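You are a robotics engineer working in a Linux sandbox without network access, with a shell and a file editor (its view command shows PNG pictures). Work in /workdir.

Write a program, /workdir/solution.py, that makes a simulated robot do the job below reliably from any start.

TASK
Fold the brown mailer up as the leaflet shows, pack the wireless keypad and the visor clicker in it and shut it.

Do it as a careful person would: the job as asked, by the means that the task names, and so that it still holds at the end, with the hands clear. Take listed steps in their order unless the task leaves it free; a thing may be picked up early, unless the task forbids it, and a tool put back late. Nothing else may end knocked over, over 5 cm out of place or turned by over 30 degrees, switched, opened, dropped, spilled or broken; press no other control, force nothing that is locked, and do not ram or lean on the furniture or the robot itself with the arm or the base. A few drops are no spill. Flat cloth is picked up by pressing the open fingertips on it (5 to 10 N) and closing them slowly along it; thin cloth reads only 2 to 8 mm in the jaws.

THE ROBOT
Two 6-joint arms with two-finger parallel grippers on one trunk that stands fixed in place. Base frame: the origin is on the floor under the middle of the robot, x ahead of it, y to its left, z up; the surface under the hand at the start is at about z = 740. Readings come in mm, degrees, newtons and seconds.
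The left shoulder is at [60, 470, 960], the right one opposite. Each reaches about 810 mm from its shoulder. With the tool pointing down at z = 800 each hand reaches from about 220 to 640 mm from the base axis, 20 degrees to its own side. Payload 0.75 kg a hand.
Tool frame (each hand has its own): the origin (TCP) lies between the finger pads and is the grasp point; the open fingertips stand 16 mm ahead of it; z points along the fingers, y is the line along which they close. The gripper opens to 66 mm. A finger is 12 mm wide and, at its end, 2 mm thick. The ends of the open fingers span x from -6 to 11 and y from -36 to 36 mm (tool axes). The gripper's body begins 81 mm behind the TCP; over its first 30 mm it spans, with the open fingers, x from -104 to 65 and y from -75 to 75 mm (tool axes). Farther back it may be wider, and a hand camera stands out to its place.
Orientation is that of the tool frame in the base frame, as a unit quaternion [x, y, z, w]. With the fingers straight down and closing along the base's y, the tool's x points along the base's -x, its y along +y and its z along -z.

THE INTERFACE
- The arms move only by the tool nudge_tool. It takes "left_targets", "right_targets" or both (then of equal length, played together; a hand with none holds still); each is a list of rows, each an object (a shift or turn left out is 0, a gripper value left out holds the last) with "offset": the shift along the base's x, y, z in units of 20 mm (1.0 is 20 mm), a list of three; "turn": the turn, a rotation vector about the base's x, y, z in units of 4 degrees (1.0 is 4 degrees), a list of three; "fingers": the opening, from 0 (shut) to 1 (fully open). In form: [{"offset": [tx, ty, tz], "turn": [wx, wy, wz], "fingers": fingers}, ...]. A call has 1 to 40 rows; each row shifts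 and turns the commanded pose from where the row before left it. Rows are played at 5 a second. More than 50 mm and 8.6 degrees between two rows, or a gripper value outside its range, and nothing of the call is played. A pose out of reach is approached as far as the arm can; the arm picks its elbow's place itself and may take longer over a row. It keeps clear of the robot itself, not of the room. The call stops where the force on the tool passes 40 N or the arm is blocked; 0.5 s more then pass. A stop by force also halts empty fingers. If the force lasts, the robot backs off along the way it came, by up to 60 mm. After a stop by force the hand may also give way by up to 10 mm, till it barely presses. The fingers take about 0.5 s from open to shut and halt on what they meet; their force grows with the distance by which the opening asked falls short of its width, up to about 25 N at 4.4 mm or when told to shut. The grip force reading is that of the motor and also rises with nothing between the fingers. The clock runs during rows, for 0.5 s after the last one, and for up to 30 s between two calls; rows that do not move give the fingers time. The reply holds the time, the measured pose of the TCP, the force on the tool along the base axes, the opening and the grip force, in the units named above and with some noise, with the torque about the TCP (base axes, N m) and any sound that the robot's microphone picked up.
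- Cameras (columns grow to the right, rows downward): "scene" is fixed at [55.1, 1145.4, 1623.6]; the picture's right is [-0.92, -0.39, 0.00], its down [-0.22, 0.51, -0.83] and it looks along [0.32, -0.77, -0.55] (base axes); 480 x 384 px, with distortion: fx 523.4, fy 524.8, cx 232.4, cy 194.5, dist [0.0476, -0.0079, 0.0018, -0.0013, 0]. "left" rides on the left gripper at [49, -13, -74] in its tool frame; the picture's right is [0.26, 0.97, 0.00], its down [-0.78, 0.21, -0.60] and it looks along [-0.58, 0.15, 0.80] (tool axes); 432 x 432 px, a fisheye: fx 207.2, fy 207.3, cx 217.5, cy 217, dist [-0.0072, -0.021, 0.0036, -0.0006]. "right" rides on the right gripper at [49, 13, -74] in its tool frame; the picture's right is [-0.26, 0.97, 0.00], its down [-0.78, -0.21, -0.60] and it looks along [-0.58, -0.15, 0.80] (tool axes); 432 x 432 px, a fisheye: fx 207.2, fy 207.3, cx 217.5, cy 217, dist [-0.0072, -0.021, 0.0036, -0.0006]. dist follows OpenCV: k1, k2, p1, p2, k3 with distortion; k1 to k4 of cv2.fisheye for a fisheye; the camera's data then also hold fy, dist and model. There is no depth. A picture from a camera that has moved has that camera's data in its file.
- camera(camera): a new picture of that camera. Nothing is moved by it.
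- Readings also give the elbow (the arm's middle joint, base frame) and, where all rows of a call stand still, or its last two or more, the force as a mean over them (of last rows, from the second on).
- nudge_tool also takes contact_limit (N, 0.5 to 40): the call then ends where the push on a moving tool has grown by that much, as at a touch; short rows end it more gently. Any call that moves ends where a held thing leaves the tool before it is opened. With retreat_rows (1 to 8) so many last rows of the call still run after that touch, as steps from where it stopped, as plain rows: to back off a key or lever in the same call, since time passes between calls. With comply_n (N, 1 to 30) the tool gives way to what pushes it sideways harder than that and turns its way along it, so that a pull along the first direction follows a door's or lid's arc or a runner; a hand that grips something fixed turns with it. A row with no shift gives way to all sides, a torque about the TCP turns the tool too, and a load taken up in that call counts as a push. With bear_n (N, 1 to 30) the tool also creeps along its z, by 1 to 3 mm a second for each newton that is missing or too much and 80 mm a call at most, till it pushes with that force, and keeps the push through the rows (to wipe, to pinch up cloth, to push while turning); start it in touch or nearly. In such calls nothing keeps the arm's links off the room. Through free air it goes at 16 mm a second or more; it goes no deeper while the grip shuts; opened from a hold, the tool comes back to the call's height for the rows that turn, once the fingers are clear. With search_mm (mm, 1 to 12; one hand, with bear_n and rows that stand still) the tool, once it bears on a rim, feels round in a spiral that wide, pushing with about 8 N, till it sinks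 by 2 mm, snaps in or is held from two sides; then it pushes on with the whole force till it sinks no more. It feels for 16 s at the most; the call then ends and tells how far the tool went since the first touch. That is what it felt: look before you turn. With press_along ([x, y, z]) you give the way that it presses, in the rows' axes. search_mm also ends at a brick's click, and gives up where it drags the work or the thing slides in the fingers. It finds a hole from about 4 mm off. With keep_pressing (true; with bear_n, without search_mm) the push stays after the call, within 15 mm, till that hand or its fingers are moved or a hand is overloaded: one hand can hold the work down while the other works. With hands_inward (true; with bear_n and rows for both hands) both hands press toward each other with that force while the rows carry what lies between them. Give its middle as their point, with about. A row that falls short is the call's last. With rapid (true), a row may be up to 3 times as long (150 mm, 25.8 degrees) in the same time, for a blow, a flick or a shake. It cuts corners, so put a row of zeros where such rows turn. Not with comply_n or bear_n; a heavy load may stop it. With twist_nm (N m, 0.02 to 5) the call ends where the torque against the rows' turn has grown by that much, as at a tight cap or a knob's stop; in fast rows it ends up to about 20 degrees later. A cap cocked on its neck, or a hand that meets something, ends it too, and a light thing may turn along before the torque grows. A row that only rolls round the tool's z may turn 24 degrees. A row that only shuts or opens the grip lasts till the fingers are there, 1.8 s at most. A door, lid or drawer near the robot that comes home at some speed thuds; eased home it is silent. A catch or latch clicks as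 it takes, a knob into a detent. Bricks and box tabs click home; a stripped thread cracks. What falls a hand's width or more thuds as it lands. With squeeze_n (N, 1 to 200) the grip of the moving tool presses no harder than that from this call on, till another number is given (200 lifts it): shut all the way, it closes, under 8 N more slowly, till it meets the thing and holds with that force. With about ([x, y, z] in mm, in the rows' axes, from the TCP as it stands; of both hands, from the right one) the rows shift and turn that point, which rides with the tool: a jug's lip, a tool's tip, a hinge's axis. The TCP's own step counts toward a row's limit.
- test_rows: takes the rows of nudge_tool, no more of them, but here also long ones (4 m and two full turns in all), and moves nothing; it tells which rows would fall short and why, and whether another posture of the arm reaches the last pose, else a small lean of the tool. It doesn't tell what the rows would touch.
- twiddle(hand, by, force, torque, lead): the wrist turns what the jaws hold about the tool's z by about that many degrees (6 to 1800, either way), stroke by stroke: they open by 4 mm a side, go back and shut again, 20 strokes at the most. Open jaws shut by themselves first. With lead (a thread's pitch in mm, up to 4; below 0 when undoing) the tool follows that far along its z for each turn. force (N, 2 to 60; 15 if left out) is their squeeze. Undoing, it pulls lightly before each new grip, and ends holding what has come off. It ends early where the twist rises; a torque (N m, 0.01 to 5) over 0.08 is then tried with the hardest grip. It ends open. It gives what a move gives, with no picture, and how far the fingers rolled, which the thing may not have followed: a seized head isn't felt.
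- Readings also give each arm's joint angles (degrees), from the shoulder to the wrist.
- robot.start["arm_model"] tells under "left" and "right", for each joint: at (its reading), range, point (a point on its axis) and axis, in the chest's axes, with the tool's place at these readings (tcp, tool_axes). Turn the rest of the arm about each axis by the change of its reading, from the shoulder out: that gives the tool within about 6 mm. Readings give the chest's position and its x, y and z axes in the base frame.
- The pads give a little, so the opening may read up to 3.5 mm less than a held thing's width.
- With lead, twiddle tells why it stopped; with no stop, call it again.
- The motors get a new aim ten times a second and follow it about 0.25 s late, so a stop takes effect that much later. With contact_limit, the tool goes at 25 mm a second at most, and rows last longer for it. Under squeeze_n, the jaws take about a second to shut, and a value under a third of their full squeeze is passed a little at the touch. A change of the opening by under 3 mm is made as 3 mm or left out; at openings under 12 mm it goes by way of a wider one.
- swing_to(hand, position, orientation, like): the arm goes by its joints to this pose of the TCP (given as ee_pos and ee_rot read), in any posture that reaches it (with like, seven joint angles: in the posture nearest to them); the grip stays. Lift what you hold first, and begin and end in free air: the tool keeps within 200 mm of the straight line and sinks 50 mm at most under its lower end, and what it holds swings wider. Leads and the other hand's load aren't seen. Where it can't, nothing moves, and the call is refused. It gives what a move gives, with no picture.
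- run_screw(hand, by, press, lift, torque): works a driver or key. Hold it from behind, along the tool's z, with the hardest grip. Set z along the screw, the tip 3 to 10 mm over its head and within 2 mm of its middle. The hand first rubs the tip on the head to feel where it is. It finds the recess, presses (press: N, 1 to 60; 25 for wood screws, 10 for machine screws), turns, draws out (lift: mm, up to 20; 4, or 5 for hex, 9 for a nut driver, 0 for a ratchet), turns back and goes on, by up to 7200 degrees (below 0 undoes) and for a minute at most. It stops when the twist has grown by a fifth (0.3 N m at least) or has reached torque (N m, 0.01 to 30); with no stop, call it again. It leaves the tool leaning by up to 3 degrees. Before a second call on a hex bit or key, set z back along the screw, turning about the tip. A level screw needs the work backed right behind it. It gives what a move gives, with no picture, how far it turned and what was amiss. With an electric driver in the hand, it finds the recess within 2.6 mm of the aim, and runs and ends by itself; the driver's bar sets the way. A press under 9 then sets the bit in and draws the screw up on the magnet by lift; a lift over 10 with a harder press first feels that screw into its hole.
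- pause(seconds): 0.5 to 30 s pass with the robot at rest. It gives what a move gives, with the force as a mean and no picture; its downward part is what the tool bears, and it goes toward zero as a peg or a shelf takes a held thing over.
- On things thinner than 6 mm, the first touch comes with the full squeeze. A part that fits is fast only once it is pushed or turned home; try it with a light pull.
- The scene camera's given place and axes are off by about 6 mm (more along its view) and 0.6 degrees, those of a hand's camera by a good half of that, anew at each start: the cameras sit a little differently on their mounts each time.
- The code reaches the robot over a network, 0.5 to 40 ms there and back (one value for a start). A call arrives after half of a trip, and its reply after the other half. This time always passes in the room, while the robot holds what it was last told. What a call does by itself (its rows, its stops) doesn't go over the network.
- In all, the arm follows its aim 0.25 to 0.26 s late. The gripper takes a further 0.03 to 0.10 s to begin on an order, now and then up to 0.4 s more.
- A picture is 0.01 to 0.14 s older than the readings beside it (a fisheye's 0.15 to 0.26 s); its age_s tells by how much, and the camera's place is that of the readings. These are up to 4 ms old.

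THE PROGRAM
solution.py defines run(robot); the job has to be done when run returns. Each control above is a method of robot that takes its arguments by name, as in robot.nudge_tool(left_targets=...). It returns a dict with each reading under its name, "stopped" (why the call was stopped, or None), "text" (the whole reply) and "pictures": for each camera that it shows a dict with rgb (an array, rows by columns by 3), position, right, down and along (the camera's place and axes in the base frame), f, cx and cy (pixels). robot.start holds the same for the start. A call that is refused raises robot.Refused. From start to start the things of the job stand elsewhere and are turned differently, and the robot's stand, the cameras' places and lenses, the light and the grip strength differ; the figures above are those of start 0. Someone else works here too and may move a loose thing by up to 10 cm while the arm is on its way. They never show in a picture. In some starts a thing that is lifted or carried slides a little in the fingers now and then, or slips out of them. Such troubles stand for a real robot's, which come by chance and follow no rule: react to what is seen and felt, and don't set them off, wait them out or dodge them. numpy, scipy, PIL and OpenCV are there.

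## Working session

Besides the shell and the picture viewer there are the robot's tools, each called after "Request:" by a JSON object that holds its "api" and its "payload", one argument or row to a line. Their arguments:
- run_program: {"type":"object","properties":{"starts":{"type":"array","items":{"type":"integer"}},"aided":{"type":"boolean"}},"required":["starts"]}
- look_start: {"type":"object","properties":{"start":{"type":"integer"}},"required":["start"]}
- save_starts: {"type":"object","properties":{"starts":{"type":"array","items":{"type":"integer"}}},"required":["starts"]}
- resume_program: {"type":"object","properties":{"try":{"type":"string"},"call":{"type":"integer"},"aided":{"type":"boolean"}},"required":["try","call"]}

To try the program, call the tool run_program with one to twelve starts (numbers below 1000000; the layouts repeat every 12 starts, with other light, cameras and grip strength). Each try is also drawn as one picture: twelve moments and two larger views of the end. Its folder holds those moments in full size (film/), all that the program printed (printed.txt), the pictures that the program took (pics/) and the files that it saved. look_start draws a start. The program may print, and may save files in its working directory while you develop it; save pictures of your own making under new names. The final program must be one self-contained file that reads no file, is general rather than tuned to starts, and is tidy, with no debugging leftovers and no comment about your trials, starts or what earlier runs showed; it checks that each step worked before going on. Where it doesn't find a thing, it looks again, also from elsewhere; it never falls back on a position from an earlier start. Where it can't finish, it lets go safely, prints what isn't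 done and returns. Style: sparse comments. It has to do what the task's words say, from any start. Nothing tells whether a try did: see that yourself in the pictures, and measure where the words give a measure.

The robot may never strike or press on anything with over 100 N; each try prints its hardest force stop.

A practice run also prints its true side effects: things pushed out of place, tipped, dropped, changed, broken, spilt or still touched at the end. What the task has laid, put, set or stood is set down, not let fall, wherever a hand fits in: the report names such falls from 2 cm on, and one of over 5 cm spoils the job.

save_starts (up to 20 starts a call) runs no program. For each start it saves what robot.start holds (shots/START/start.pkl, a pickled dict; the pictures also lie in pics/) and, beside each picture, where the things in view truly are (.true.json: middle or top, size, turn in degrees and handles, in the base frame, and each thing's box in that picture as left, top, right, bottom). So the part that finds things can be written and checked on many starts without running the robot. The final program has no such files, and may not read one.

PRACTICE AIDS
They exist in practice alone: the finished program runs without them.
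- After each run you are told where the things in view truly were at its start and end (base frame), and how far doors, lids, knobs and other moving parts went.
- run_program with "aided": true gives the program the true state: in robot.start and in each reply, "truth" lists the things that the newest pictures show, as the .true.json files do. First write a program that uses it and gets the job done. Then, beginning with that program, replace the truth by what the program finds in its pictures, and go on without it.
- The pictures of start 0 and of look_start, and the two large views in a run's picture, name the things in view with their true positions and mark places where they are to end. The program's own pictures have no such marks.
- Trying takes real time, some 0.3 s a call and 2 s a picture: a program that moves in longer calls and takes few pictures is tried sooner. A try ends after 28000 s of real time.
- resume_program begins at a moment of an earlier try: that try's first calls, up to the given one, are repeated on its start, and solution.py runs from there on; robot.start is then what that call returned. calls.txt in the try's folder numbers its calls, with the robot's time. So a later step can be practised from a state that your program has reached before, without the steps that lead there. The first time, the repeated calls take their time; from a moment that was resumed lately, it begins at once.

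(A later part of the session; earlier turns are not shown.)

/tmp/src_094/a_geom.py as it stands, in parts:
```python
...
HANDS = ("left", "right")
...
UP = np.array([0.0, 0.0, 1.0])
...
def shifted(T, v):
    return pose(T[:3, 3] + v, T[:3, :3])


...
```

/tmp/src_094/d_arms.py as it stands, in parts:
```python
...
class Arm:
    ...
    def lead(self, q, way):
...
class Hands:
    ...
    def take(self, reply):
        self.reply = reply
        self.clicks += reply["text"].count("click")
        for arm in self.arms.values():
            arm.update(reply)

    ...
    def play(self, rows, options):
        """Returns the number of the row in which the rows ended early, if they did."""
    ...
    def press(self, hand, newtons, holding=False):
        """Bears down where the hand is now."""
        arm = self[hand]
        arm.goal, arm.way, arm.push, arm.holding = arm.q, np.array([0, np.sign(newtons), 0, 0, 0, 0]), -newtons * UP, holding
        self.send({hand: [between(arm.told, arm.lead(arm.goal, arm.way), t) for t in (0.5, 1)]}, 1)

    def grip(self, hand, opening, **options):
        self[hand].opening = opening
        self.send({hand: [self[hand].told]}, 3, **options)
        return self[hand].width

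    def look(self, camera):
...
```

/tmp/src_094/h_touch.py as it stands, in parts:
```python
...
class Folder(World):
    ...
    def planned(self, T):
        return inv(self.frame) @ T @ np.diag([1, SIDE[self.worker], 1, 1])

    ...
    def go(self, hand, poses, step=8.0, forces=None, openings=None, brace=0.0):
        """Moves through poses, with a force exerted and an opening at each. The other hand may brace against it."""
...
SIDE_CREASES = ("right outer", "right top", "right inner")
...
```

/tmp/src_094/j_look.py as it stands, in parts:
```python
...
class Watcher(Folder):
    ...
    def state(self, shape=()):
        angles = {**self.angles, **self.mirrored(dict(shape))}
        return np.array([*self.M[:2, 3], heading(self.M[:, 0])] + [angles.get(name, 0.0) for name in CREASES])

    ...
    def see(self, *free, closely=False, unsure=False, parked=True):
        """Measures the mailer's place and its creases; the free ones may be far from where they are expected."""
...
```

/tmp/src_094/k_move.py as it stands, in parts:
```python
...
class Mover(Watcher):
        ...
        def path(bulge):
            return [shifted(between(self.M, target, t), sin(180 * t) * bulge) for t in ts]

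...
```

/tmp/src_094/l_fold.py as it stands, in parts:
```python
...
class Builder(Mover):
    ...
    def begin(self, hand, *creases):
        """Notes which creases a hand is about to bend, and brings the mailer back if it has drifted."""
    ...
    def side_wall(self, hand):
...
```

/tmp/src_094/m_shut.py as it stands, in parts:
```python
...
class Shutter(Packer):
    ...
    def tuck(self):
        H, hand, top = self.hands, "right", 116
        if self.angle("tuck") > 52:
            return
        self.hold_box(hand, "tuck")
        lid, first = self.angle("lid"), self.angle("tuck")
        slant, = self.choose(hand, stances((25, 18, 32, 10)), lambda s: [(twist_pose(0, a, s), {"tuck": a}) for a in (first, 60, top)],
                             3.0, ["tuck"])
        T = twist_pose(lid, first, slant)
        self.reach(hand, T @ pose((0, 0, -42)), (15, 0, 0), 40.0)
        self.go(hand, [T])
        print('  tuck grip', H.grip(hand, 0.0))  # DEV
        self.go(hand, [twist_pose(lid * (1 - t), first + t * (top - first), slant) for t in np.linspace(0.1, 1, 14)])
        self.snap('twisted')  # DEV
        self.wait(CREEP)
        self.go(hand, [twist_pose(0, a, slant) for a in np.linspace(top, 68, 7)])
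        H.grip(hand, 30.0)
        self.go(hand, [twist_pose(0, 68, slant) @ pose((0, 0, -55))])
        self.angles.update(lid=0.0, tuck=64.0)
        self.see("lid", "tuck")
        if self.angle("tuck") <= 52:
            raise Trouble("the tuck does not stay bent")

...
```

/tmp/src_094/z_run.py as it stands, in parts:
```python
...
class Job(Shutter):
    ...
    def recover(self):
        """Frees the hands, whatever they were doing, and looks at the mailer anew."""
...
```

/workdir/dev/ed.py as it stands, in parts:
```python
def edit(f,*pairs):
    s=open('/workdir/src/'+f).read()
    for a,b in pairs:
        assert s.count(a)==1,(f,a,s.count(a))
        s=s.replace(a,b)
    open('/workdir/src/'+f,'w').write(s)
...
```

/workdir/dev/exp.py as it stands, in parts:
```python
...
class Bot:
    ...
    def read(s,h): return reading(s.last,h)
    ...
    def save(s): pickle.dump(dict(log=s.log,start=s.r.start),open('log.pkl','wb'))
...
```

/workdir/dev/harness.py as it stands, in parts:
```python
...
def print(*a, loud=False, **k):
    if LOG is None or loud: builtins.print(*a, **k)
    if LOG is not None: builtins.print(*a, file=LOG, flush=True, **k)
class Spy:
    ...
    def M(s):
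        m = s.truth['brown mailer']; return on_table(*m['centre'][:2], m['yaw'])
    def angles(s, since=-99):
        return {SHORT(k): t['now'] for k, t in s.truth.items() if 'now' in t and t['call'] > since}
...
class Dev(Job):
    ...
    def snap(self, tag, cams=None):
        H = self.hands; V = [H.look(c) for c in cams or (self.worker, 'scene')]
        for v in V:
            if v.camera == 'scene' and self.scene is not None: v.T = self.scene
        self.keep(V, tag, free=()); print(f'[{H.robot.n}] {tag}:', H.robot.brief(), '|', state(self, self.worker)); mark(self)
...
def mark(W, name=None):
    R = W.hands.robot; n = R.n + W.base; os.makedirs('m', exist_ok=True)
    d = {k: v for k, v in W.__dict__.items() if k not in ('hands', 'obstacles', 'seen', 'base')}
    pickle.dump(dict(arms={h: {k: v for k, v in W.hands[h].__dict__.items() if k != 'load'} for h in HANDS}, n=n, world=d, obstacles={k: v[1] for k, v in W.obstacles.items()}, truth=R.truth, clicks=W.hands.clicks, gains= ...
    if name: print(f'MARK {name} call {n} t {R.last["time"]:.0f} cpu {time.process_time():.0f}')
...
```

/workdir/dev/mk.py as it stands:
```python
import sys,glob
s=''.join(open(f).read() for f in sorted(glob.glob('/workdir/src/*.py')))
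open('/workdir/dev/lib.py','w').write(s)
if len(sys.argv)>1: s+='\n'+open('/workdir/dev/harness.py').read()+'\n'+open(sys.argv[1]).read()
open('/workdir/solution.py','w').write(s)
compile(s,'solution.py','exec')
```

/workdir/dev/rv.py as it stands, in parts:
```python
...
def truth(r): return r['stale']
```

View /workdir/runs/094_start147/film.png

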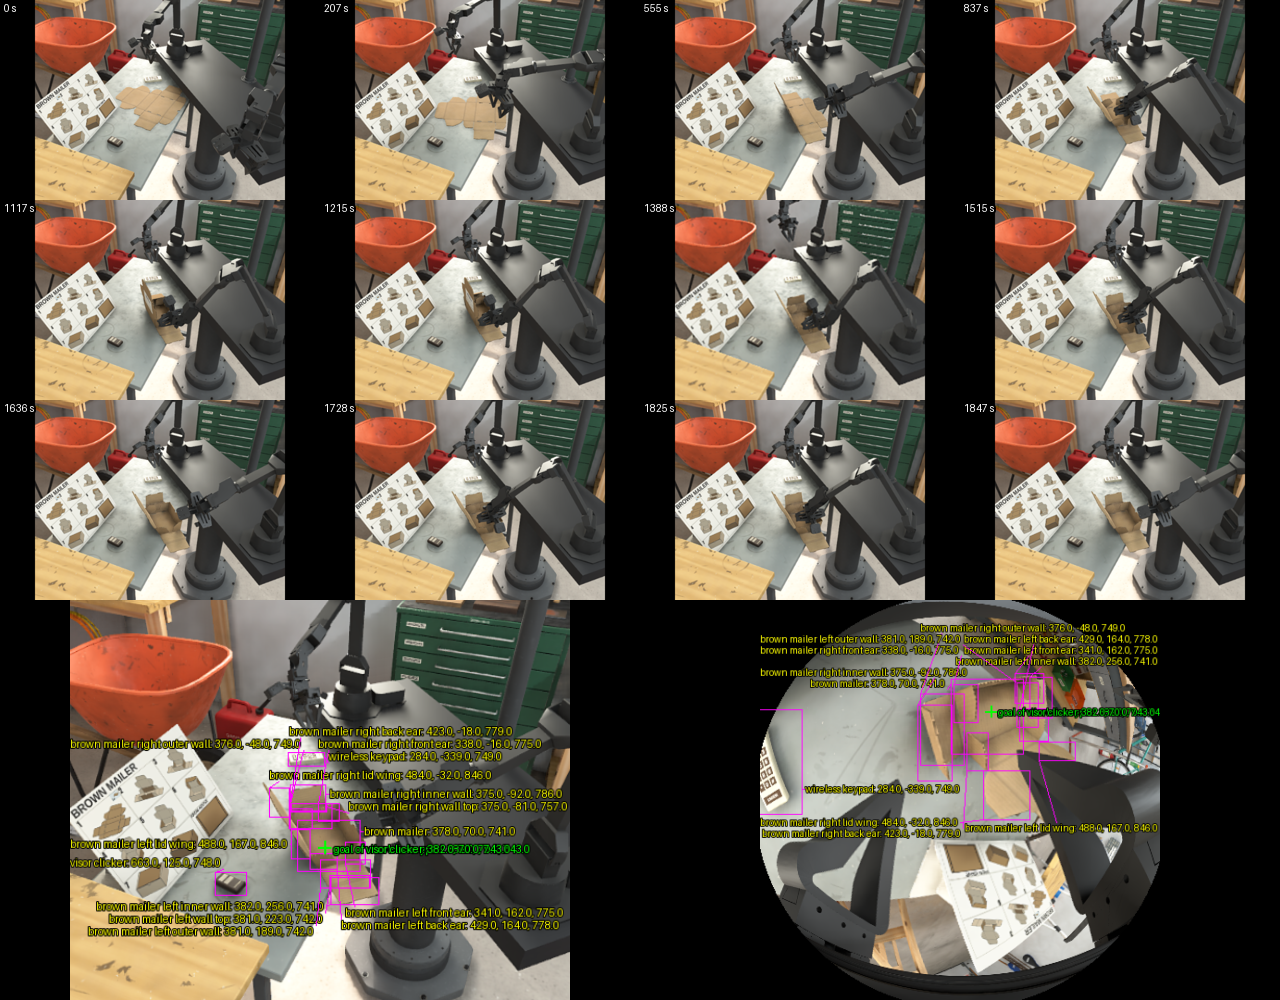

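```bash
cd /workdir; python3 - <<'E'
exec(open('dev/ed.py').read())
edit('m_shut.py',("        print('  tuck grip', H.grip(hand, 0.0))  # DEV\n","        H.grip(hand, 0.0)\n"))
E
awk '$2>900 && $2<1400 {printf "%s:%s%s ", $1, int($2), substr($4,1,1)}' runs/094_start147/calls.txt; echo; ls runs/094_start147/pics | grep png | awk -F_ '$1>480 && $1<800' | tr '\n' ' '; cat runs/094_start147/pics/$(ls runs/094_start147/pics | grep json | tail -1) | head -c 900
```

```text
586:902n 587:903n 588:908p 589:912n 590:915n 591:917n 592:920n 593:920c 594:923n 595:923c 596:923c 597:923c 598:925n 599:928n 600:929n 601:930n 602:931n 603:932n 604:933n 605:934n 606:941n 607:945p 608:950p 609:953n 610:956n 611:958n 612:959n 613:960n 614:966n 615:968n 616:971n 617:971c 618:974n 619:974c 620:974c 621:974c 622:976n 623:981n 624:982n 625:983n 626:984n 627:985n 628:985n 629:986n 630:987n 631:989n 632:989c 633:989c 634:989c 635:991n 636:991c 637:991c 638:991c 639:993n 640:1001n 641:1002n 642:1003n 643:1004n 644:1005n 645:1013n 646:1014n 647:1018p 648:1023p 649:1026n 650:1027n 651:1028n 652:1029n 653:1030n 654:1032n 655:1033n 656:1035n 657:1037p 658:1038n 659:1039n 660:1040n 661:1043n 662:1043n 663:1045p 664:1046n 665:1047n 666:1048n 667:1050p 668:1051n 669:1053n 670:1056n 671:1065n 672:1065s 673:1068n 674:1071n 675:1071c 676:1074n 677:1074c 678:1074c 679:1074c 680:1078n 681:1079n 682:1081n 683:1081c 684:1081c 685:1081c 686:1089n 687:1090s 688:1092n 689:1095n 690:1095c 691:1098n 692:1098c 693:1098c 694:1098c 695:1103n 696:1108n 697:1109n 698:1110n 699:1111n 700:1112n 701:1112n 702:1113n 703:1114n 704:1116n 705:1116c 706:1116c 707:1116c 708:1118n 709:1118c 710:1118c 711:1118c 712:1120n 713:1128n 714:1130n 715:1131n 716:1131n 717:1132n 718:1138n 719:1143p 720:1147p 721:1149n 722:1150n 723:1152n 724:1155n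 725:1163n 726:1166n 727:1166c 728:1169n 729:1169c 730:1169c 731:1169c 732:1174n 733:1175n 734:1177n 735:1177c 736:1177c 737:1177c 738:1185n 739:1187n 740:1190n 741:1190c 742:1193n 743:1193c 744:1193c 745:1193c 746:1199n 747:1204n 748:1205n 749:1206n 750:1207n 751:1207n 752:1208n 753:1209n 754:1210n 755:1210n 756:1213n 757:1213c 758:1213c 759:1213c 760:1214n 761:1214c 762:1214c 763:1214c 764:1216n 765:1224n 766:1226n 767:1227n 768:1228n 769:1228n 770:1235n 771:1240p 772:1244p 773:1246n 774:1248n 775:1250n 776:1253n 777:1261n 778:1265n 779:1265c 780:1268n 781:1268c 782:1268c 783:1268c 784:1272n 785:1273n 786:1275n 787:1275c 788:1275c 789:1275c 790:1284n 791:1286n 792:1289n 793:1289c 794:1292n 795:1292c 796:1292c 797:1292c 798:1298n 799:1303n 800:1304n 801:1305n 802:1306n 803:1307n 804:1307n 805:1308n 806:1309n 807:1310n 808:1310n 809:1313n 810:1313c 811:1313c 812:1313c 813:1314n 814:1314c 815:1314c 816:1314c 817:1316n 818:1316c 819:1316c 820:1316c 821:1318n 822:1318c 823:1318c 824:1318c 825:1319n 826:1321n 827:1329n 828:1330n 829:1331n 830:1332n 831:1333n 832:1334n 833:1335n 834:1342n 835:1343n 836:1347p 837:1352p 838:1354n 839:1355n 840:1357n 841:1358n 842:1360p 843:1361n 844:1362n 845:1363n 846:1365n 847:1366n 848:1368p 849:1369n 850:1370n 851:1372n 852:1373p 853:1374n 854:1376n 855:1379n 856:1387n 857:1390n 858:1392n 859:1395n 860:1395c 861:1398n 862:1398c 863:1398c 864:1398c 
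489_left.png 490_right.png 491_scene.png 503_left.png 504_right.png 505_scene.png 522_left.png 523_right.png 524_scene.png 536_left.png 537_right.png 538_scene.png 551_left.png 552_right.png 553_scene.png 565_left.png 566_right.png 567_scene.png 579_left.png 580_right.png 581_scene.png 596_left.png 597_right.png 598_scene.png 616_left.png 617_right.png 618_scene.png 632_right.png 634_left.png 635_right.png 636_scene.png 656_right.png 659_left.png 660_right.png 661_scene.png 672_left.png 673_right.png 674_scene.png 676_left.png 677_right.png 678_scene.png 716_right.png 718_left.png 719_right.png 720_scene.png 724_left.png 725_right.png 726_scene.png 731_right.png 733_left.png 734_right.png 735_scene.png 746_left.png 747_right.png 748_scene.png 750_left.png 751_right.png 752_scene.png 768_right.png 770_left.png 771_right.png 772_scene.png 776_left.png 777_right.png 778_scene.png 782_right.png 784_left.png 785_right.png 786_scene.png 798_left.png 799_right.png {"position": [829.3, 1098.2, 1734.1], "right": [-0.9288, 0.3706, 0.0], "down": [0.2217, 0.5557, -0.8013], "along": [-0.2969, -0.7442, -0.5983], "f": 523.4, "cx": 232.4, "cy": 194.5, "fy": 524.8, "dist": [0.0476, -0.0079, 0.0018, -0.0013, 0], "model": "radial", "age_s": 0.123}
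```

```bash
cd /workdir; cat > dev/t55.py <<'E'
import sys,glob,os
from PIL import Image,ImageDraw
d='/workdir/runs/'+sys.argv[1];a,b=int(sys.argv[2]),int(sys.argv[3]);cams=sys.argv[4].split(',') if len(sys.argv)>4 else ['left','right','scene']
calls=[l.split() for l in open(d+'/calls.txt')];c=[(int(l[0]),l[1]) for l in calls if l[3]=='camera']
p=sorted((int(os.path.basename(f).split('_')[0]),f) for f in glob.glob(d+'/pics/*.png') if '/000_' not in f)
print(len(c),len(p))
sel=[(n,t,f) for (n,t),(_,f) in zip(c,p) if a<=n<=b and f.split('_')[-1][:-4] in cams]
S=380;W=4;im=Image.new('RGB',(S*W,S*((len(sel)+W-1)//W)))
for i,(n,t,f) in enumerate(sel):
    x=Image.open(f).convert('RGB').resize((S,S));ImageDraw.Draw(x).text((3,3),f'{n} {t}s {os.path.basename(f)}',fill='yellow');im.paste(x,(S*(i%W),S*(i//W)))
im.save('/workdir/v/a.png');print(len(sel))
E
python3 dev/t55.py 094_start147 593 700 left,right
```

```text
243 243
18
```

View /workdir/v/a.png

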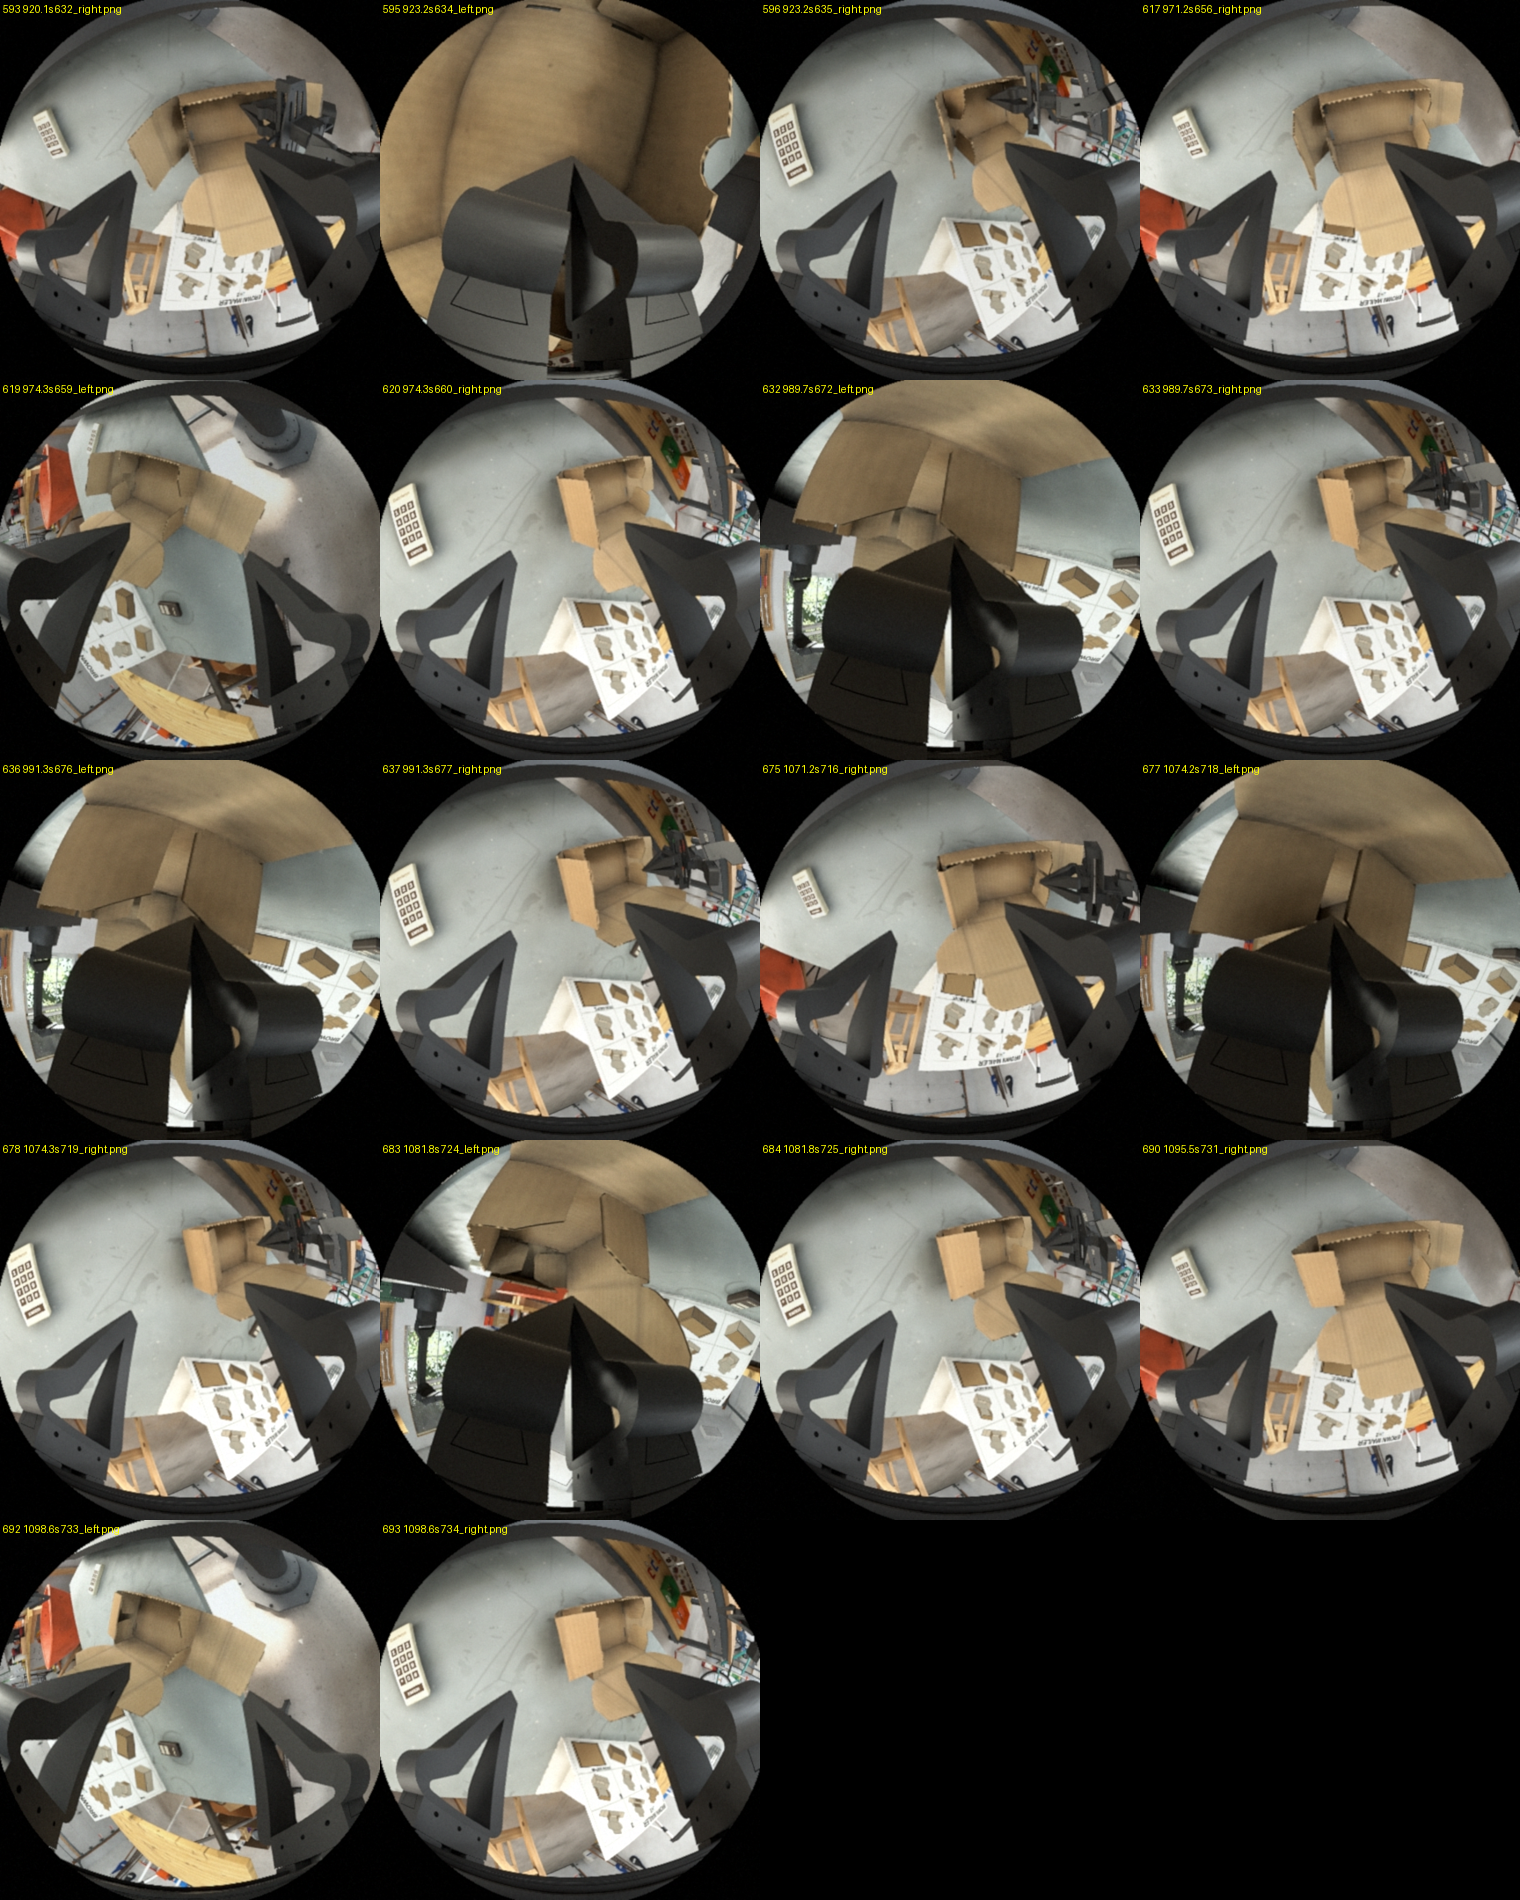

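```bash
cd /workdir; grep -l "does not lock" runs/0[789]*/log.txt 2>/dev/null | while read f; do echo $f $(grep -c "does not lock" $f) $(grep "does not lock" $f | head -1 | cut -c1-50) $(tail -1 $f | cut -c1-60); done; cat dev/x.py; cat > dev/e20.py <<'E'
def run(robot):
    R, H, W = begin(robot)
    play(W, 0, 6)
E
python3 dev/mk.py dev/e20.py; grep -n "RAISE =\|^CURL\|^ROLL" -A3 src/h_touch.py; sed -n 240,276p src/h_touch.py
```

```text
runs/072_start87/log.txt 1 Trying to roll the right side wall in: the right s FAILED step 6 roll the right side wall in at call 863 t 1365
runs/074_start103/log.txt 1 Trying to roll the right side wall in: the right s FAILED step 6 roll the right side wall in at call 1034 t 157
runs/074_start99/log.txt 1 Trying to roll the right side wall in: the right s done, t 2139 cpu 103 stops 4 retries 3
runs/078_start103/log.txt 3 Trying to roll the right side wall in: the right s FAILED step 6 roll the right side wall in at call 1414 t 222
runs/079_start118/log.txt 2 Trying to roll the right side wall in: the right s FAILED step 6 roll the right side wall in at call 850 t 1369
runs/082_start136/log.txt 1 Trying to roll the right side wall in: the right s done, t 2045 cpu 116 stops 4 retries 2
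runs/089_start298/log.txt 4 Trying to roll the right side wall in: the right s FAILED step 6 roll the right side wall in at call 1109 t 183
def run(robot):
    R,H,W=begin(robot)
    play(W)
234:RAISE = np.array([(0, 2, 10, 30), (15, 6, 25, 30), (45, 6, 25, 33), (70, 6, 25, 36), (90, 6, 25, 40)], float)
235:CURL = np.array([(50, 4, 24, 48), (90, 6, 30, 45), (91, 14, 40, 42), (90, 45, 45, 38), (75, 70, 45, 34)], float)
236:ROLL = np.array([(50, 42, 18, 14, 40), (68, 55, 30, 14, 22), (88, 75, 32, 12, 1), (90, 86, 36, 6, -3),
237-                 (90, 88, 48, 0, -3), (90, 90, 56, -5, 1)], float)
238-
239-
def side_angles(row):
    return dict(zip(SIDE_CREASES, row))


def edge_height(row):
    return np.dot((60.8, 7, 58.7), sin(np.cumsum(row[:3])))


def inner_face(row):
    return arc_point(0, (1, 0, 0), sum(row[:3]) + 90, 1)


def curl_pose(rise, top, inner, tilt, r=None, slant=0.0, roll=90.0, y=0.0):
    """The shut hand with its leading finger on the inner wall: on its face at a radius, or else behind its edge."""
    F, R = unfold(np.eye(4), side_angles((rise, top, inner)))["right inner"], rot(1, tilt) @ rot(0, slant) @ lean(0, 180, roll)
    out = R[:, 1] * np.sign(R[0, 1])
    if r:
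        lead = at(F, (156.3 + r, y, 0))
    else:
        lead = arc_point(at(F, (156.3, y, CARD / 2)), (1, 0, 0), *behind_edge(rise + top + inner, 58.7, tilt - 21, 13))
    lead += out * 2 * (out @ F[:3, 2] < 0)
    lead[2] = max(lead[2], 5)
    return tip_at(lead, R)


def roll_pose(rise, top, inner, tilt, slack, r=48.0, slant=12.0, y=-8.0):
    """The pose and opening with one finger on the inner wall and the other behind the outer one."""
    T, F = curl_pose(rise, top, inner, tilt, r, slant, -90, y), unfold(np.eye(4), side_angles([rise]))["right outer"]
    out = T[:3, 1] * np.sign(T[0, 1])
    opening = np.clip((F[:3, 3] - at(T, TIP)) @ F[:3, 2] / min(out @ F[:3, 2], -0.01) + slack, 0, 64)
    return shifted(T, out * opening / 2), opening


def ear_press_pose(back, R, r=40.0):
    """The shut fingers lying across the sloping edge of the far back ear."""
    edge = at(unfold(np.eye(4), {"back": back, "left back ear": 88})["left back ear"], (-85 - r, 132 - 0.625 * r, CARD / 2))
    return tip_at(edge + 5.5 * UP, R, TIP - (0, 0, 12))
```

Request:
{"api": "run_program", "payload": {
  "starts": [147,303],
  "aided": true
}}

```text
start 147: the program ran to its end; ended at 940 s after 576 calls; force stops 1, the hardest at 40 N; side effects: none; picture: runs/095_start147/film.png
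truly, at the start (base frame, mm): brown mailer middle [339.0, -68.0, 741.0], turned -140.0 degrees; wireless keypad middle [284.0, -339.0, 749.0], turned 80.0 degrees; brown mailer inside top [341.0, -71.0, 743.0], turned -140.0 degrees; visor clicker middle [663.0, 125.0, 748.0], turned -143.0 degrees; brown mailer right lid wing middle [374.0, -265.0, 741.0], turned to 0.0 degrees (shut 90.0, open 0.0); brown mailer right back ear middle [310.0, -205.0, 741.0], turned to 0.0 degrees (shut 90.0, open 0.0); brown mailer back wall middle [395.0, -135.0, 741.0], turned to -0.0 degrees (shut 90.0, open 0.0); brown mailer lid middle [450.0, -200.0, 741.0], turned to -0.0 degrees (shut 90.0, open 0.0); brown mailer right outer wall middle [248.0, -145.0, 741.0], turned to -0.0 degrees (shut 90.0, open 0.0); brown mailer right wall top middle [222.0, -167.0, 741.0], turned to 0.0 degrees (shut 90.0, open 0.0); brown mailer tuck flap middle [502.0, -263.0, 741.0], turned to -0.0 degrees (shut 90.0, open 0.0); brown mailer right inner wall middle [196.0, -188.0, 741.0], turned to 0.0 degrees (shut 90.0, open 0.0); brown mailer left lid wing middle [526.0, -137.0, 741.0], turned to 0.0 degrees (shut 90.0, open 0.0); brown mailer left back ear middle [478.0, -63.0, 741.0], turned to 0.0 degrees (shut 90.0, open 0.0); brown mailer right front ear middle [200.0, -73.0, 741.0], turned to -0.0 degrees (shut 90.0, open 0.0); brown mailer front wall middle [283.0, -2.0, 741.0], turned to 0.0 degrees (shut 90.0, open 0.0)
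truly, at the end (base frame, mm): brown mailer middle [377.0, 11.0, 742.0], turned -91.0 degrees; wireless keypad middle [284.0, -339.0, 749.0], turned 80.0 degrees; brown mailer inside top [381.0, 11.0, 743.0], turned -91.0 degrees; visor clicker middle [663.0, 125.0, 748.0], turned -143.0 degrees; brown mailer left lid wing middle [441.0, 110.0, 858.0], turned to 0.1 degrees (shut 90.0, open 0.0); brown mailer right lid wing middle [437.0, -89.0, 858.0], turned to -0.9 degrees (shut 90.0, open 0.0); brown mailer right wall top middle [375.0, -74.0, 802.0], turned to 95.0 degrees (shut 90.0, open 0.0); brown mailer left inner wall middle [381.0, 198.0, 742.0], turned to -0.0 degrees (shut 90.0, open 0.0); brown mailer left wall top middle [381.0, 164.0, 742.0], turned to -0.0 degrees (shut 90.0, open 0.0); brown mailer left front ear middle [347.0, 101.0, 771.0], turned to 82.0 degrees (shut 90.0, open 0.0); brown mailer right outer wall middle [375.0, -77.0, 772.0], turned to 89.6 degrees (shut 90.0, open 0.0); brown mailer right inner wall middle [375.0, -70.0, 772.0], turned to 85.4 degrees (shut 90.0, open 0.0); brown mailer left back ear middle [413.0, 103.0, 772.0], turned to 72.9 degrees (shut 90.0, open 0.0); brown mailer left outer wall middle [380.0, 130.0, 742.0], turned to 0.1 degrees (shut 90.0, open 0.0); brown mailer tuck flap middle [442.0, 10.0, 939.0], turned to -0.0 degrees (shut 90.0, open 0.0); brown mailer lid middle [438.0, 10.0, 857.0], turned to -0.2 degrees (shut 90.0, open 0.0)
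truly, parts that move: brown mailer right lid wing turns from 90 (shut) to 0 (open) degrees: 0 at the start, -12.8 to 0.5 on the way, -0.9 at the end; brown mailer right back ear turns from 90 (shut) to 0 (open) degrees: 0 at the start, -0.2 to 144.4 on the way, 89.5 at the end; brown mailer back wall turns from 90 (shut) to 0 (open) degrees: -0 at the start, -0 to 134.6 on the way, 87.8 at the end; brown mailer lid turns from 90 (shut) to 0 (open) degrees: -0 at the start, -7.9 to 0.1 on the way, -0.2 at the end; brown mailer right outer wall turns from 90 (shut) to 0 (open) degrees: -0 at the start, -0.1 to 90.3 on the way, 89.6 at the end; brown mailer right wall top turns from 90 (shut) to 0 (open) degrees: 0 at the start, 0 to 98.5 on the way, 95 at the end; brown mailer tuck flap turns from 90 (shut) to 0 (open) degrees: -0 at the start, -0.1 to -0 on the way, -0 at the end; brown mailer right inner wall turns from 90 (shut) to 0 (open) degrees: 0 at the start, 0 to 110.3 on the way, 85.4 at the end
done, t 940 cpu 66 stops 1 retries 1

start 303: the program ran to its end; ended at 1020 s after 645 calls; force stops 1, the hardest at 40 N; side effects: none; picture: runs/095_start303/film.png
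truly, at the start (base frame, mm): brown mailer middle [339.0, -68.0, 741.0], turned -140.0 degrees; wireless keypad middle [284.0, -339.0, 749.0], turned 80.0 degrees; brown mailer inside top [341.0, -71.0, 743.0], turned -140.0 degrees; visor clicker middle [663.0, 124.0, 748.0], turned -143.0 degrees; brown mailer right lid wing middle [374.0, -265.0, 741.0], turned to 0.0 degrees (shut 90.0, open 0.0); brown mailer right back ear middle [310.0, -205.0, 741.0], turned to 0.0 degrees (shut 90.0, open 0.0); brown mailer left front ear middle [368.0, 68.0, 741.0], turned to -0.0 degrees (shut 90.0, open 0.0); brown mailer front wall middle [283.0, -2.0, 741.0], turned to 0.0 degrees (shut 90.0, open 0.0); brown mailer lid middle [450.0, -200.0, 741.0], turned to -0.0 degrees (shut 90.0, open 0.0); brown mailer back wall middle [395.0, -135.0, 741.0], turned to -0.0 degrees (shut 90.0, open 0.0); brown mailer right outer wall middle [248.0, -145.0, 741.0], turned to -0.0 degrees (shut 90.0, open 0.0); brown mailer right wall top middle [222.0, -167.0, 741.0], turned to 0.0 degrees (shut 90.0, open 0.0); brown mailer left outer wall middle [430.0, 8.0, 741.0], turned to -0.0 degrees (shut 90.0, open 0.0); brown mailer right inner wall middle [196.0, -188.0, 741.0], turned to 0.0 degrees (shut 90.0, open 0.0); brown mailer left wall top middle [456.0, 30.0, 741.0], turned to 0.0 degrees (shut 90.0, open 0.0); brown mailer left inner wall middle [481.0, 51.0, 741.0], turned to 0.0 degrees (shut 90.0, open 0.0)
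truly, at the end (base frame, mm): brown mailer middle [368.0, 17.0, 742.0], turned -91.0 degrees; wireless keypad middle [284.0, -339.0, 749.0], turned 80.0 degrees; brown mailer inside top [372.0, 17.0, 743.0], turned -91.0 degrees; visor clicker middle [663.0, 124.0, 748.0], turned -143.0 degrees; brown mailer right lid wing middle [422.0, -84.0, 858.0], turned to -1.3 degrees (shut 90.0, open 0.0); brown mailer left lid wing middle [424.0, 115.0, 858.0], turned to 0.1 degrees (shut 90.0, open 0.0); brown mailer right wall top middle [367.0, -68.0, 802.0], turned to 94.9 degrees (shut 90.0, open 0.0); brown mailer left inner wall middle [371.0, 203.0, 742.0], turned to -0.0 degrees (shut 90.0, open 0.0); brown mailer left wall top middle [371.0, 170.0, 742.0], turned to -0.0 degrees (shut 90.0, open 0.0); brown mailer right outer wall middle [367.0, -72.0, 772.0], turned to 89.6 degrees (shut 90.0, open 0.0); brown mailer left front ear middle [337.0, 105.0, 771.0], turned to 83.4 degrees (shut 90.0, open 0.0); brown mailer right inner wall middle [367.0, -65.0, 772.0], turned to 85.5 degrees (shut 90.0, open 0.0); brown mailer tuck flap middle [422.0, 16.0, 939.0], turned to -0.0 degrees (shut 90.0, open 0.0); brown mailer left back ear middle [401.0, 106.0, 770.0], turned to 78.5 degrees (shut 90.0, open 0.0); brown mailer left outer wall middle [370.0, 136.0, 742.0], turned to 0.3 degrees (shut 90.0, open 0.0); brown mailer lid middle [423.0, 16.0, 857.0], turned to -0.1 degrees (shut 90.0, open 0.0)
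truly, parts that move: brown mailer right lid wing turns from 90 (shut) to 0 (open) degrees: 0 at the start, -6.9 to 0.2 on the way, -1.3 at the end; brown mailer right back ear turns from 90 (shut) to 0 (open) degrees: 0 at the start, -0.2 to 143.2 on the way, 89.7 at the end; brown mailer left front ear turns from 90 (shut) to 0 (open) degrees: -0 at the start, -73.4 to 141.7 on the way, 83.4 at the end; brown mailer front wall turns from 90 (shut) to 0 (open) degrees: 0 at the start, 0 to 159.5 on the way, 88.4 at the end; brown mailer lid turns from 90 (shut) to 0 (open) degrees: -0 at the start, -3.2 to 0.1 on the way, -0.1 at the end; brown mailer back wall turns from 90 (shut) to 0 (open) degrees: -0 at the start, -0 to 132.8 on the way, 91 at the end; brown mailer right outer wall turns from 90 (shut) to 0 (open) degrees: -0 at the start, -0.1 to 90.4 on the way, 89.6 at the end; brown mailer right wall top turns from 90 (shut) to 0 (open) degrees: 0 at the start, -0.5 to 94.9 on the way, 94.9 at the end
done, t 1020 cpu 66 stops 2 retries 1
```

```bash
cd /workdir; grep -n "curl_side\|hold_upright\|u5\|close:\|S10\|S15\|S200\|side_wall\|Trying\|ODD\|spot" runs/095_start147/log.txt | cut -c1-250; cat dev/e19.py; sed -n 1,135p src/h_touch.py
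```

```text
7:spot [374.   8.] -91.0
12:  [103] ODD stopped in row 16 (right hand): the force on the tool passed its limit at 40 N (the readings are from after the stop); the commanded pose is now the measured one
13:Trying to bring the mailer within reach: a hand is blocked
16:spot [374.   8.] -91.0
59:[503] curl_side: back=63 Rbe=85 Rinner=4 Router=51 Rtop=38 | saw Router=50 Rtop=24 Rinner=21 back=63 front=85 0.80 OFF Rtop=24/38 Rinner=21/4 
60:[516] hold_upright: back=88 Lbe=80 | saw back=89 Lbe=81 0.63 OFF Rinner=22/4 
61:[532] u5: box=377,13,-92 back=90 front=86 Lbe=76 Rbe=90 Rfe=90 Rinner=45 Router=90 Rtop=98 | r tip [69.4 -6.5 28.5] aim [72.2 -8.  25. ] F [ 3.8 -2.2  3.2] w 37.6
62:[536] close: box=377,11,-91 back=87 Lbe=73 Rinner=110 Rtop=70 | r tip [84.5 -6.7 27.5] aim [85.5 -8.  26.2] F [-3.7  1.8 -0.2] w 8.6
63:  [538] ODD heard: click, click
64:[541] S10: front=88 Rinner=100 Rtop=80 | r tip [84.5 -6.4 16.9] aim [84.5 -6.7 19.3] F [-0.4 -0.4 10.1] w 9.2
65:[549] side_wall: back=88 Rinner=99 | saw Router=90 Rtop=70 Rinner=120 0.65 OFF Rinner=120/99 
66:[576] side_wall: Rinner=85 Rtop=95 | saw  0.66  
class X(Dev):
    def raise_side(self):
        hand = self.worker
        table = RAISE + np.outer((0.4, 0.8, 1, 1, 1), (0, np.clip(2.5 * (sum(self.side[1:]) - 12), 0, 42), 0, 0))
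        first = np.interp(edge_height(self.side), [edge_height(row) for row in table[:3]], (0, 1, 2))
        rows = [row_at(table, u) for u in np.linspace(first + 0.2, 4, 16)]
        stance = self.curl_stance(rows[::5], None)
        T = curl_pose(*self.side, 30, None, *stance)
        self.reach(hand, shifted(T, (9, 0, -2)), (12, 0, 30))
        self.go(hand, [T], 6); self.snap('r0', ('right',))
        for i in range(0, 16, 2):
            self.go(hand, [curl_pose(*row, None, *stance) for row in rows[i:i+2]], 6); self.snap(f'r {np.round(rows[i+1])}', ('right',))
        self.wait(4)
        poses = [curl_pose(*row_at(table, u), None, *stance) for u in np.linspace(4, 1.7, 8)]
        self.go(hand, poses + [shifted(poses[-1], (25, 0, 0))])
        self.angles.update(self.mirrored(side_angles((48, 4, 15))))
        self.see(*SIDE_CREASES, closely=True)
def run(robot):
    t = robot.start['time']
    R,H,W=begin(robot,'/workdir/runs/090_start119/m/620.pkl',cls=X)
    W.raise_side()
    play(W,7,7)


# ------------------------------------------------------ touching the card
# Strokes are planned in the mailer's frame as if the right hand worked and the left one held.

def finger_tip(R, opening, way):
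    """The pad's end of the finger that stands farthest along a way."""
    return TIP + (0, opening / 2 * np.sign(R[:, 1] @ way), 0)


def arc_point(crease, way, angle, r):
    return np.asarray(crease, float) + r * (cos(angle) * np.asarray(way, float) + sin(angle) * UP)


def row_at(table, u):
    return [np.interp(u, np.arange(len(table)), column) for column in table.T]


class Folder(World):
    """Reaching for the card, holding it and pushing it."""

    worker, holder = "right", "left"

    def employ(self, hand):
        self.worker, self.holder = hand, OTHER[hand]

    @property
    def frame(self):
        return self.M @ np.diag([SIDE[self.worker], 1, 1, 1])

    def placed(self, T):
        return self.frame @ T @ np.diag([1, SIDE[self.worker], 1, 1])

    def planned(self, T):
        return inv(self.frame) @ T @ np.diag([1, SIDE[self.worker], 1, 1])

    def named(self, name):
        side, _, rest = name.partition(" ")
        return OTHER[side] + " " + rest if rest and self.worker == "left" else name

    def mirrored(self, angles):
        return {self.named(name): angle for name, angle in angles.items()}

    def angle(self, name):
        return self.angles.get(self.named(name), 0.0)

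    def rate(self, hand, steps, opening=0.0, touch=(), room=None):
        """The least clearance along steps of (pose, crease angles); the fingers may meet the touched panels."""
        arm, room, worst, last = self.hands[hand], room or self.room(hand), FAR, None
        touch = [self.named(name) for name in touch]
        path = [arm.solve(self.placed(T), 3) for T, _ in steps]
        for q, (_, angles) in zip(path, steps):
            if q is None or last is not None and np.abs(q - last).max() > 170:
                return -np.inf
            parts, frames, last = arm_parts(arm, q, opening), self.frames(**self.mirrored(angles)), q
            worst = min(worst, room(parts), gap_to(parts[:2], card_points(frames, touch)) + 3,
                        gap_to(parts[2:7], card_points(frames)) - 3, q[4], 1.5 * (163 - q[2]), 3 * (q[2] - 17))
        return worst

    def choose(self, hand, options, plan, opening=0.0, touch=(), enough=3.0):
        """The first option whose plan leaves enough room, or else the roomiest."""
        room, best, most = self.room(hand), None, -7.0
        for option in options:
            gap = self.rate(hand, plan(*option), opening, touch, room)
            if gap > most:
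                best, most = option, gap
            if gap >= enough:
                break
        if best is None:
            raise Trouble(f"the {hand} hand has no room")
        if best != options[0] or most < enough: print('  choose', hand, best, round(most, 1))  # DEV
        return best

    def reach(self, hand, T, back, opening=0.0):
        """Brings a hand exactly to a pose, from a little way back."""
        H = self.hands
        if H[hand].opening != opening:
            if H.grip(hand, opening) > opening + 1.7 and not opening:
                raise Trouble(f"the {hand} hand has caught something")
        self.travel(hand, H.joint_path(hand, [self.placed(shifted(T, back))])[0])
        H.move(hand, self.placed(T), 8)
        H.settle(hand)

    def go(self, hand, poses, step=8.0, forces=None, openings=None, brace=0.0):
        """Moves through poses, with a force exerted and an opening at each. The other hand may brace against it."""
        H, path, extras = self.hands, [], [np.r_[self.hands[hand].push, self.hands[hand].opening]]
        for i, T in enumerate(poses):
            line = H.line(hand, self.placed(T), step, path[-1] if path else None)
            path += line
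            extra = np.r_[self.frame[:3, :3] @ (np.zeros(3) if forces is None else forces[i]),
                          H[hand].opening if openings is None else openings[i]]
            extras += list(np.linspace(extras[-1], extra, len(line) + 1)[1:])
        extras = np.array(extras[1:])
        paths, pushes, mate = {hand: H.joint_path(hand, path)}, {hand: extras[:, :3]}, H[OTHER[hand]]
        if brace:
            paths[mate.hand], pushes[mate.hand] = [mate.goal] * len(path), mate.push * UP - brace * extras[:, :3] * (1, 1, 0)
        H.run(paths, 1, pushes, openings={hand: extras[:, 3]})

    def trace(self, hand, poses, openings=None, most=16.0):
        """Moves through poses one by one, pushing as hard as it takes to keep up with them."""
        arm = self.hands[hand]
        force = self.frame[:3, :3].T @ arm.push
        for i, T in enumerate(poses):
            for _ in range(3):
                arm.goal, arm.way = arm.q, np.zeros(6)
                self.go(hand, [T], 20, [force], openings and [openings[i]])
                miss = at(arm.target, TIP) - at(arm.T, TIP)
                force = force + 0.6 * self.frame[:3, :3].T @ arm.stiffness() @ miss
                force *= min(1, most / (norm(force) + 1e-9))
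                if norm(miss) < 3.5:
                    break
            if norm(miss) > 14:
                raise Trouble(f"the {hand} hand is held back")
            if _ == 2: print('   trace', i, self.frame[:3, :3].T @ miss, force)  # DEV

    def bear(self, hand, T, newtons, back=(0, 0, 30)):
        """Sets the shut fingers on something and presses down."""
        self.reach(hand, shifted(T, 5 * UP), back)
        if not self.hands.touch(hand):
            raise Trouble(f"the {hand} hand does not feel what it is to press")
        self.hands.press(hand, newtons, True)

    def hold(self, x, y, tilt, toward, roll, newtons=19, shifts=((0, 0),), later=()):
        """Holds the mailer down by its floor, clear of where its flaps are now and will be later."""
        def plan(shift, *stance):
            return [(tip_against(np.array([x + shift[0], y + shift[1], CARD]), -UP, lean(*stance)), angles) for angles in ({}, *later)]

        options = stances(shifts, (tilt, tilt + 5, tilt - 5), (toward, toward - 10, toward + 10), (roll, roll - 15, roll + 15))
        self.bear(self.holder, plan(*self.choose(self.holder, options, plan, 0.0, ["floor"]))[0][0], newtons)

    def let_go(self, hand):
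        self.hands.press(hand, 0)
        self.hands.move(hand, shifted(self.hands[hand].target, 25 * UP), 8)

    def park(self, *hands):
```

```bash
cd /workdir; cat > dev/e21.py <<'E'
def run(robot):
    R,H,W=begin(robot,'/workdir/runs/095_start147/m/541.pkl')
    H.take(robot.start); R.n = 667
    print(robot.start['text'][:900])
    for h in HANDS:
        a = H[h]; a.goal = a.q; a.way = np.zeros(6); a.told = a.lead(a.goal, a.way); a.lost = True
    R.shown = {}
    V = [H.look(c) for c in ('left','right','scene')]
    print({k: a for k, a in R.angles(660).items()}, R.truth['brown mailer'])
    W.M = W.G @ R.M()
    print(state(W,'right'), state(W,'left'))
    H.press('right', 0)
    H.grip('right', 42.0, squeeze_n=200)
    W.snap('opened')
    W.go('right', [shifted(W.planned(H['right'].target), 70 * UP)])
    W.snap('lifted', ('left','right','scene'))
    W.see(*SIDE_CREASES, closely=True, unsure=True)
    W.recover()
    mark(W, 'recovered')
    W.side_wall('right')
E
python3 dev/mk.py dev/e21.py
```

```text
(no output)
```

Request:
{"api": "resume_program", "payload": {
  "try": "094_start147",
  "call": 667,
  "aided": true
}}

```text
start 147: the program crashed; ended at 1167 s after 74 calls; force stops 1, the hardest at 40 N; side effects: none; picture: runs/096_start147/film.png
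truly, at the start (base frame, mm): brown mailer middle [339.0, -68.0, 741.0], turned -140.0 degrees; wireless keypad middle [284.0, -339.0, 749.0], turned 80.0 degrees; brown mailer inside top [341.0, -71.0, 743.0], turned -140.0 degrees; visor clicker middle [663.0, 125.0, 748.0], turned -143.0 degrees; brown mailer right lid wing middle [374.0, -265.0, 741.0], turned to 0.0 degrees (shut 90.0, open 0.0); brown mailer right back ear middle [310.0, -205.0, 741.0], turned to 0.0 degrees (shut 90.0, open 0.0); brown mailer back wall middle [395.0, -135.0, 741.0], turned to -0.0 degrees (shut 90.0, open 0.0); brown mailer lid middle [450.0, -200.0, 741.0], turned to -0.0 degrees (shut 90.0, open 0.0); brown mailer right outer wall middle [248.0, -145.0, 741.0], turned to -0.0 degrees (shut 90.0, open 0.0); brown mailer right wall top middle [222.0, -167.0, 741.0], turned to 0.0 degrees (shut 90.0, open 0.0); brown mailer tuck flap middle [502.0, -263.0, 741.0], turned to -0.0 degrees (shut 90.0, open 0.0); brown mailer right inner wall middle [196.0, -188.0, 741.0], turned to 0.0 degrees (shut 90.0, open 0.0); brown mailer left lid wing middle [526.0, -137.0, 741.0], turned to 0.0 degrees (shut 90.0, open 0.0); brown mailer left back ear middle [478.0, -63.0, 741.0], turned to 0.0 degrees (shut 90.0, open 0.0); brown mailer right front ear middle [200.0, -73.0, 741.0], turned to -0.0 degrees (shut 90.0, open 0.0); brown mailer front wall middle [283.0, -2.0, 741.0], turned to 0.0 degrees (shut 90.0, open 0.0)
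truly, at the end (base frame, mm): brown mailer middle [377.0, 11.0, 741.0], turned -94.0 degrees; wireless keypad middle [284.0, -339.0, 749.0], turned 80.0 degrees; brown mailer inside top [381.0, 11.0, 743.0], turned -94.0 degrees; visor clicker middle [663.0, 125.0, 748.0], turned -143.0 degrees; brown mailer left front ear middle [349.0, 102.0, 772.0], turned to 81.3 degrees (shut 90.0, open 0.0); brown mailer left back ear middle [426.0, 102.0, 776.0], turned to 68.7 degrees (shut 90.0, open 0.0); brown mailer left outer wall middle [385.0, 130.0, 742.0], turned to 0.0 degrees (shut 90.0, open 0.0); brown mailer left wall top middle [387.0, 164.0, 742.0], turned to 0.0 degrees (shut 90.0, open 0.0); brown mailer left lid wing middle [473.0, 105.0, 853.0], turned to 0.1 degrees (shut 90.0, open 0.0); brown mailer left inner wall middle [389.0, 197.0, 742.0], turned to -0.0 degrees (shut 90.0, open 0.0); brown mailer front wall middle [319.0, 15.0, 772.0], turned to 86.2 degrees (shut 90.0, open 0.0); brown mailer back wall middle [442.0, 7.0, 771.0], turned to 73.7 degrees (shut 90.0, open 0.0); brown mailer lid middle [467.0, 5.0, 853.0], turned to -0.5 degrees (shut 90.0, open 0.0); brown mailer right front ear middle [338.0, -73.0, 772.0], turned to 86.9 degrees (shut 90.0, open 0.0); brown mailer right back ear middle [412.0, -79.0, 776.0], turned to 84.4 degrees (shut 90.0, open 0.0); brown mailer right inner wall middle [371.0, -88.0, 809.0], turned to 65.5 degrees (shut 90.0, open 0.0)
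truly, parts that move: brown mailer right lid wing turns from 90 (shut) to 0 (open) degrees: 0 at the start, -5.9 to 0.3 on the way, -0.8 at the end; brown mailer right back ear turns from 90 (shut) to 0 (open) degrees: 0 at the start, -0.2 to 142.4 on the way, 84.4 at the end; brown mailer back wall turns from 90 (shut) to 0 (open) degrees: -0 at the start, -0 to 130.3 on the way, 73.7 at the end; brown mailer lid turns from 90 (shut) to 0 (open) degrees: -0 at the start, -2.2 to 0.1 on the way, -0.5 at the end; brown mailer right outer wall turns from 90 (shut) to 0 (open) degrees: -0 at the start, -0.2 to 90.4 on the way, 78.1 at the end; brown mailer right wall top turns from 90 (shut) to 0 (open) degrees: 0 at the start, -0.1 to 96.2 on the way, 36.9 at the end; brown mailer tuck flap turns from 90 (shut) to 0 (open) degrees: -0 at the start, -0 to -0 on the way, 0 at the end; brown mailer right inner wall turns from 90 (shut) to 0 (open) degrees: 0 at the start, 0 to 111.8 on the way, 65.5 at the end
Traceback (most recent call last):
  File "solution.py", line 2767, in run
    W.side_wall('right')
    ~~~~~~~~~~~^^^^^^^^^
  File "solution.py", line 2241, in side_wall
    raise Trouble(f"the {hand} side wall does not lock")
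<run_path>.Trouble: the right side wall does not lock
```

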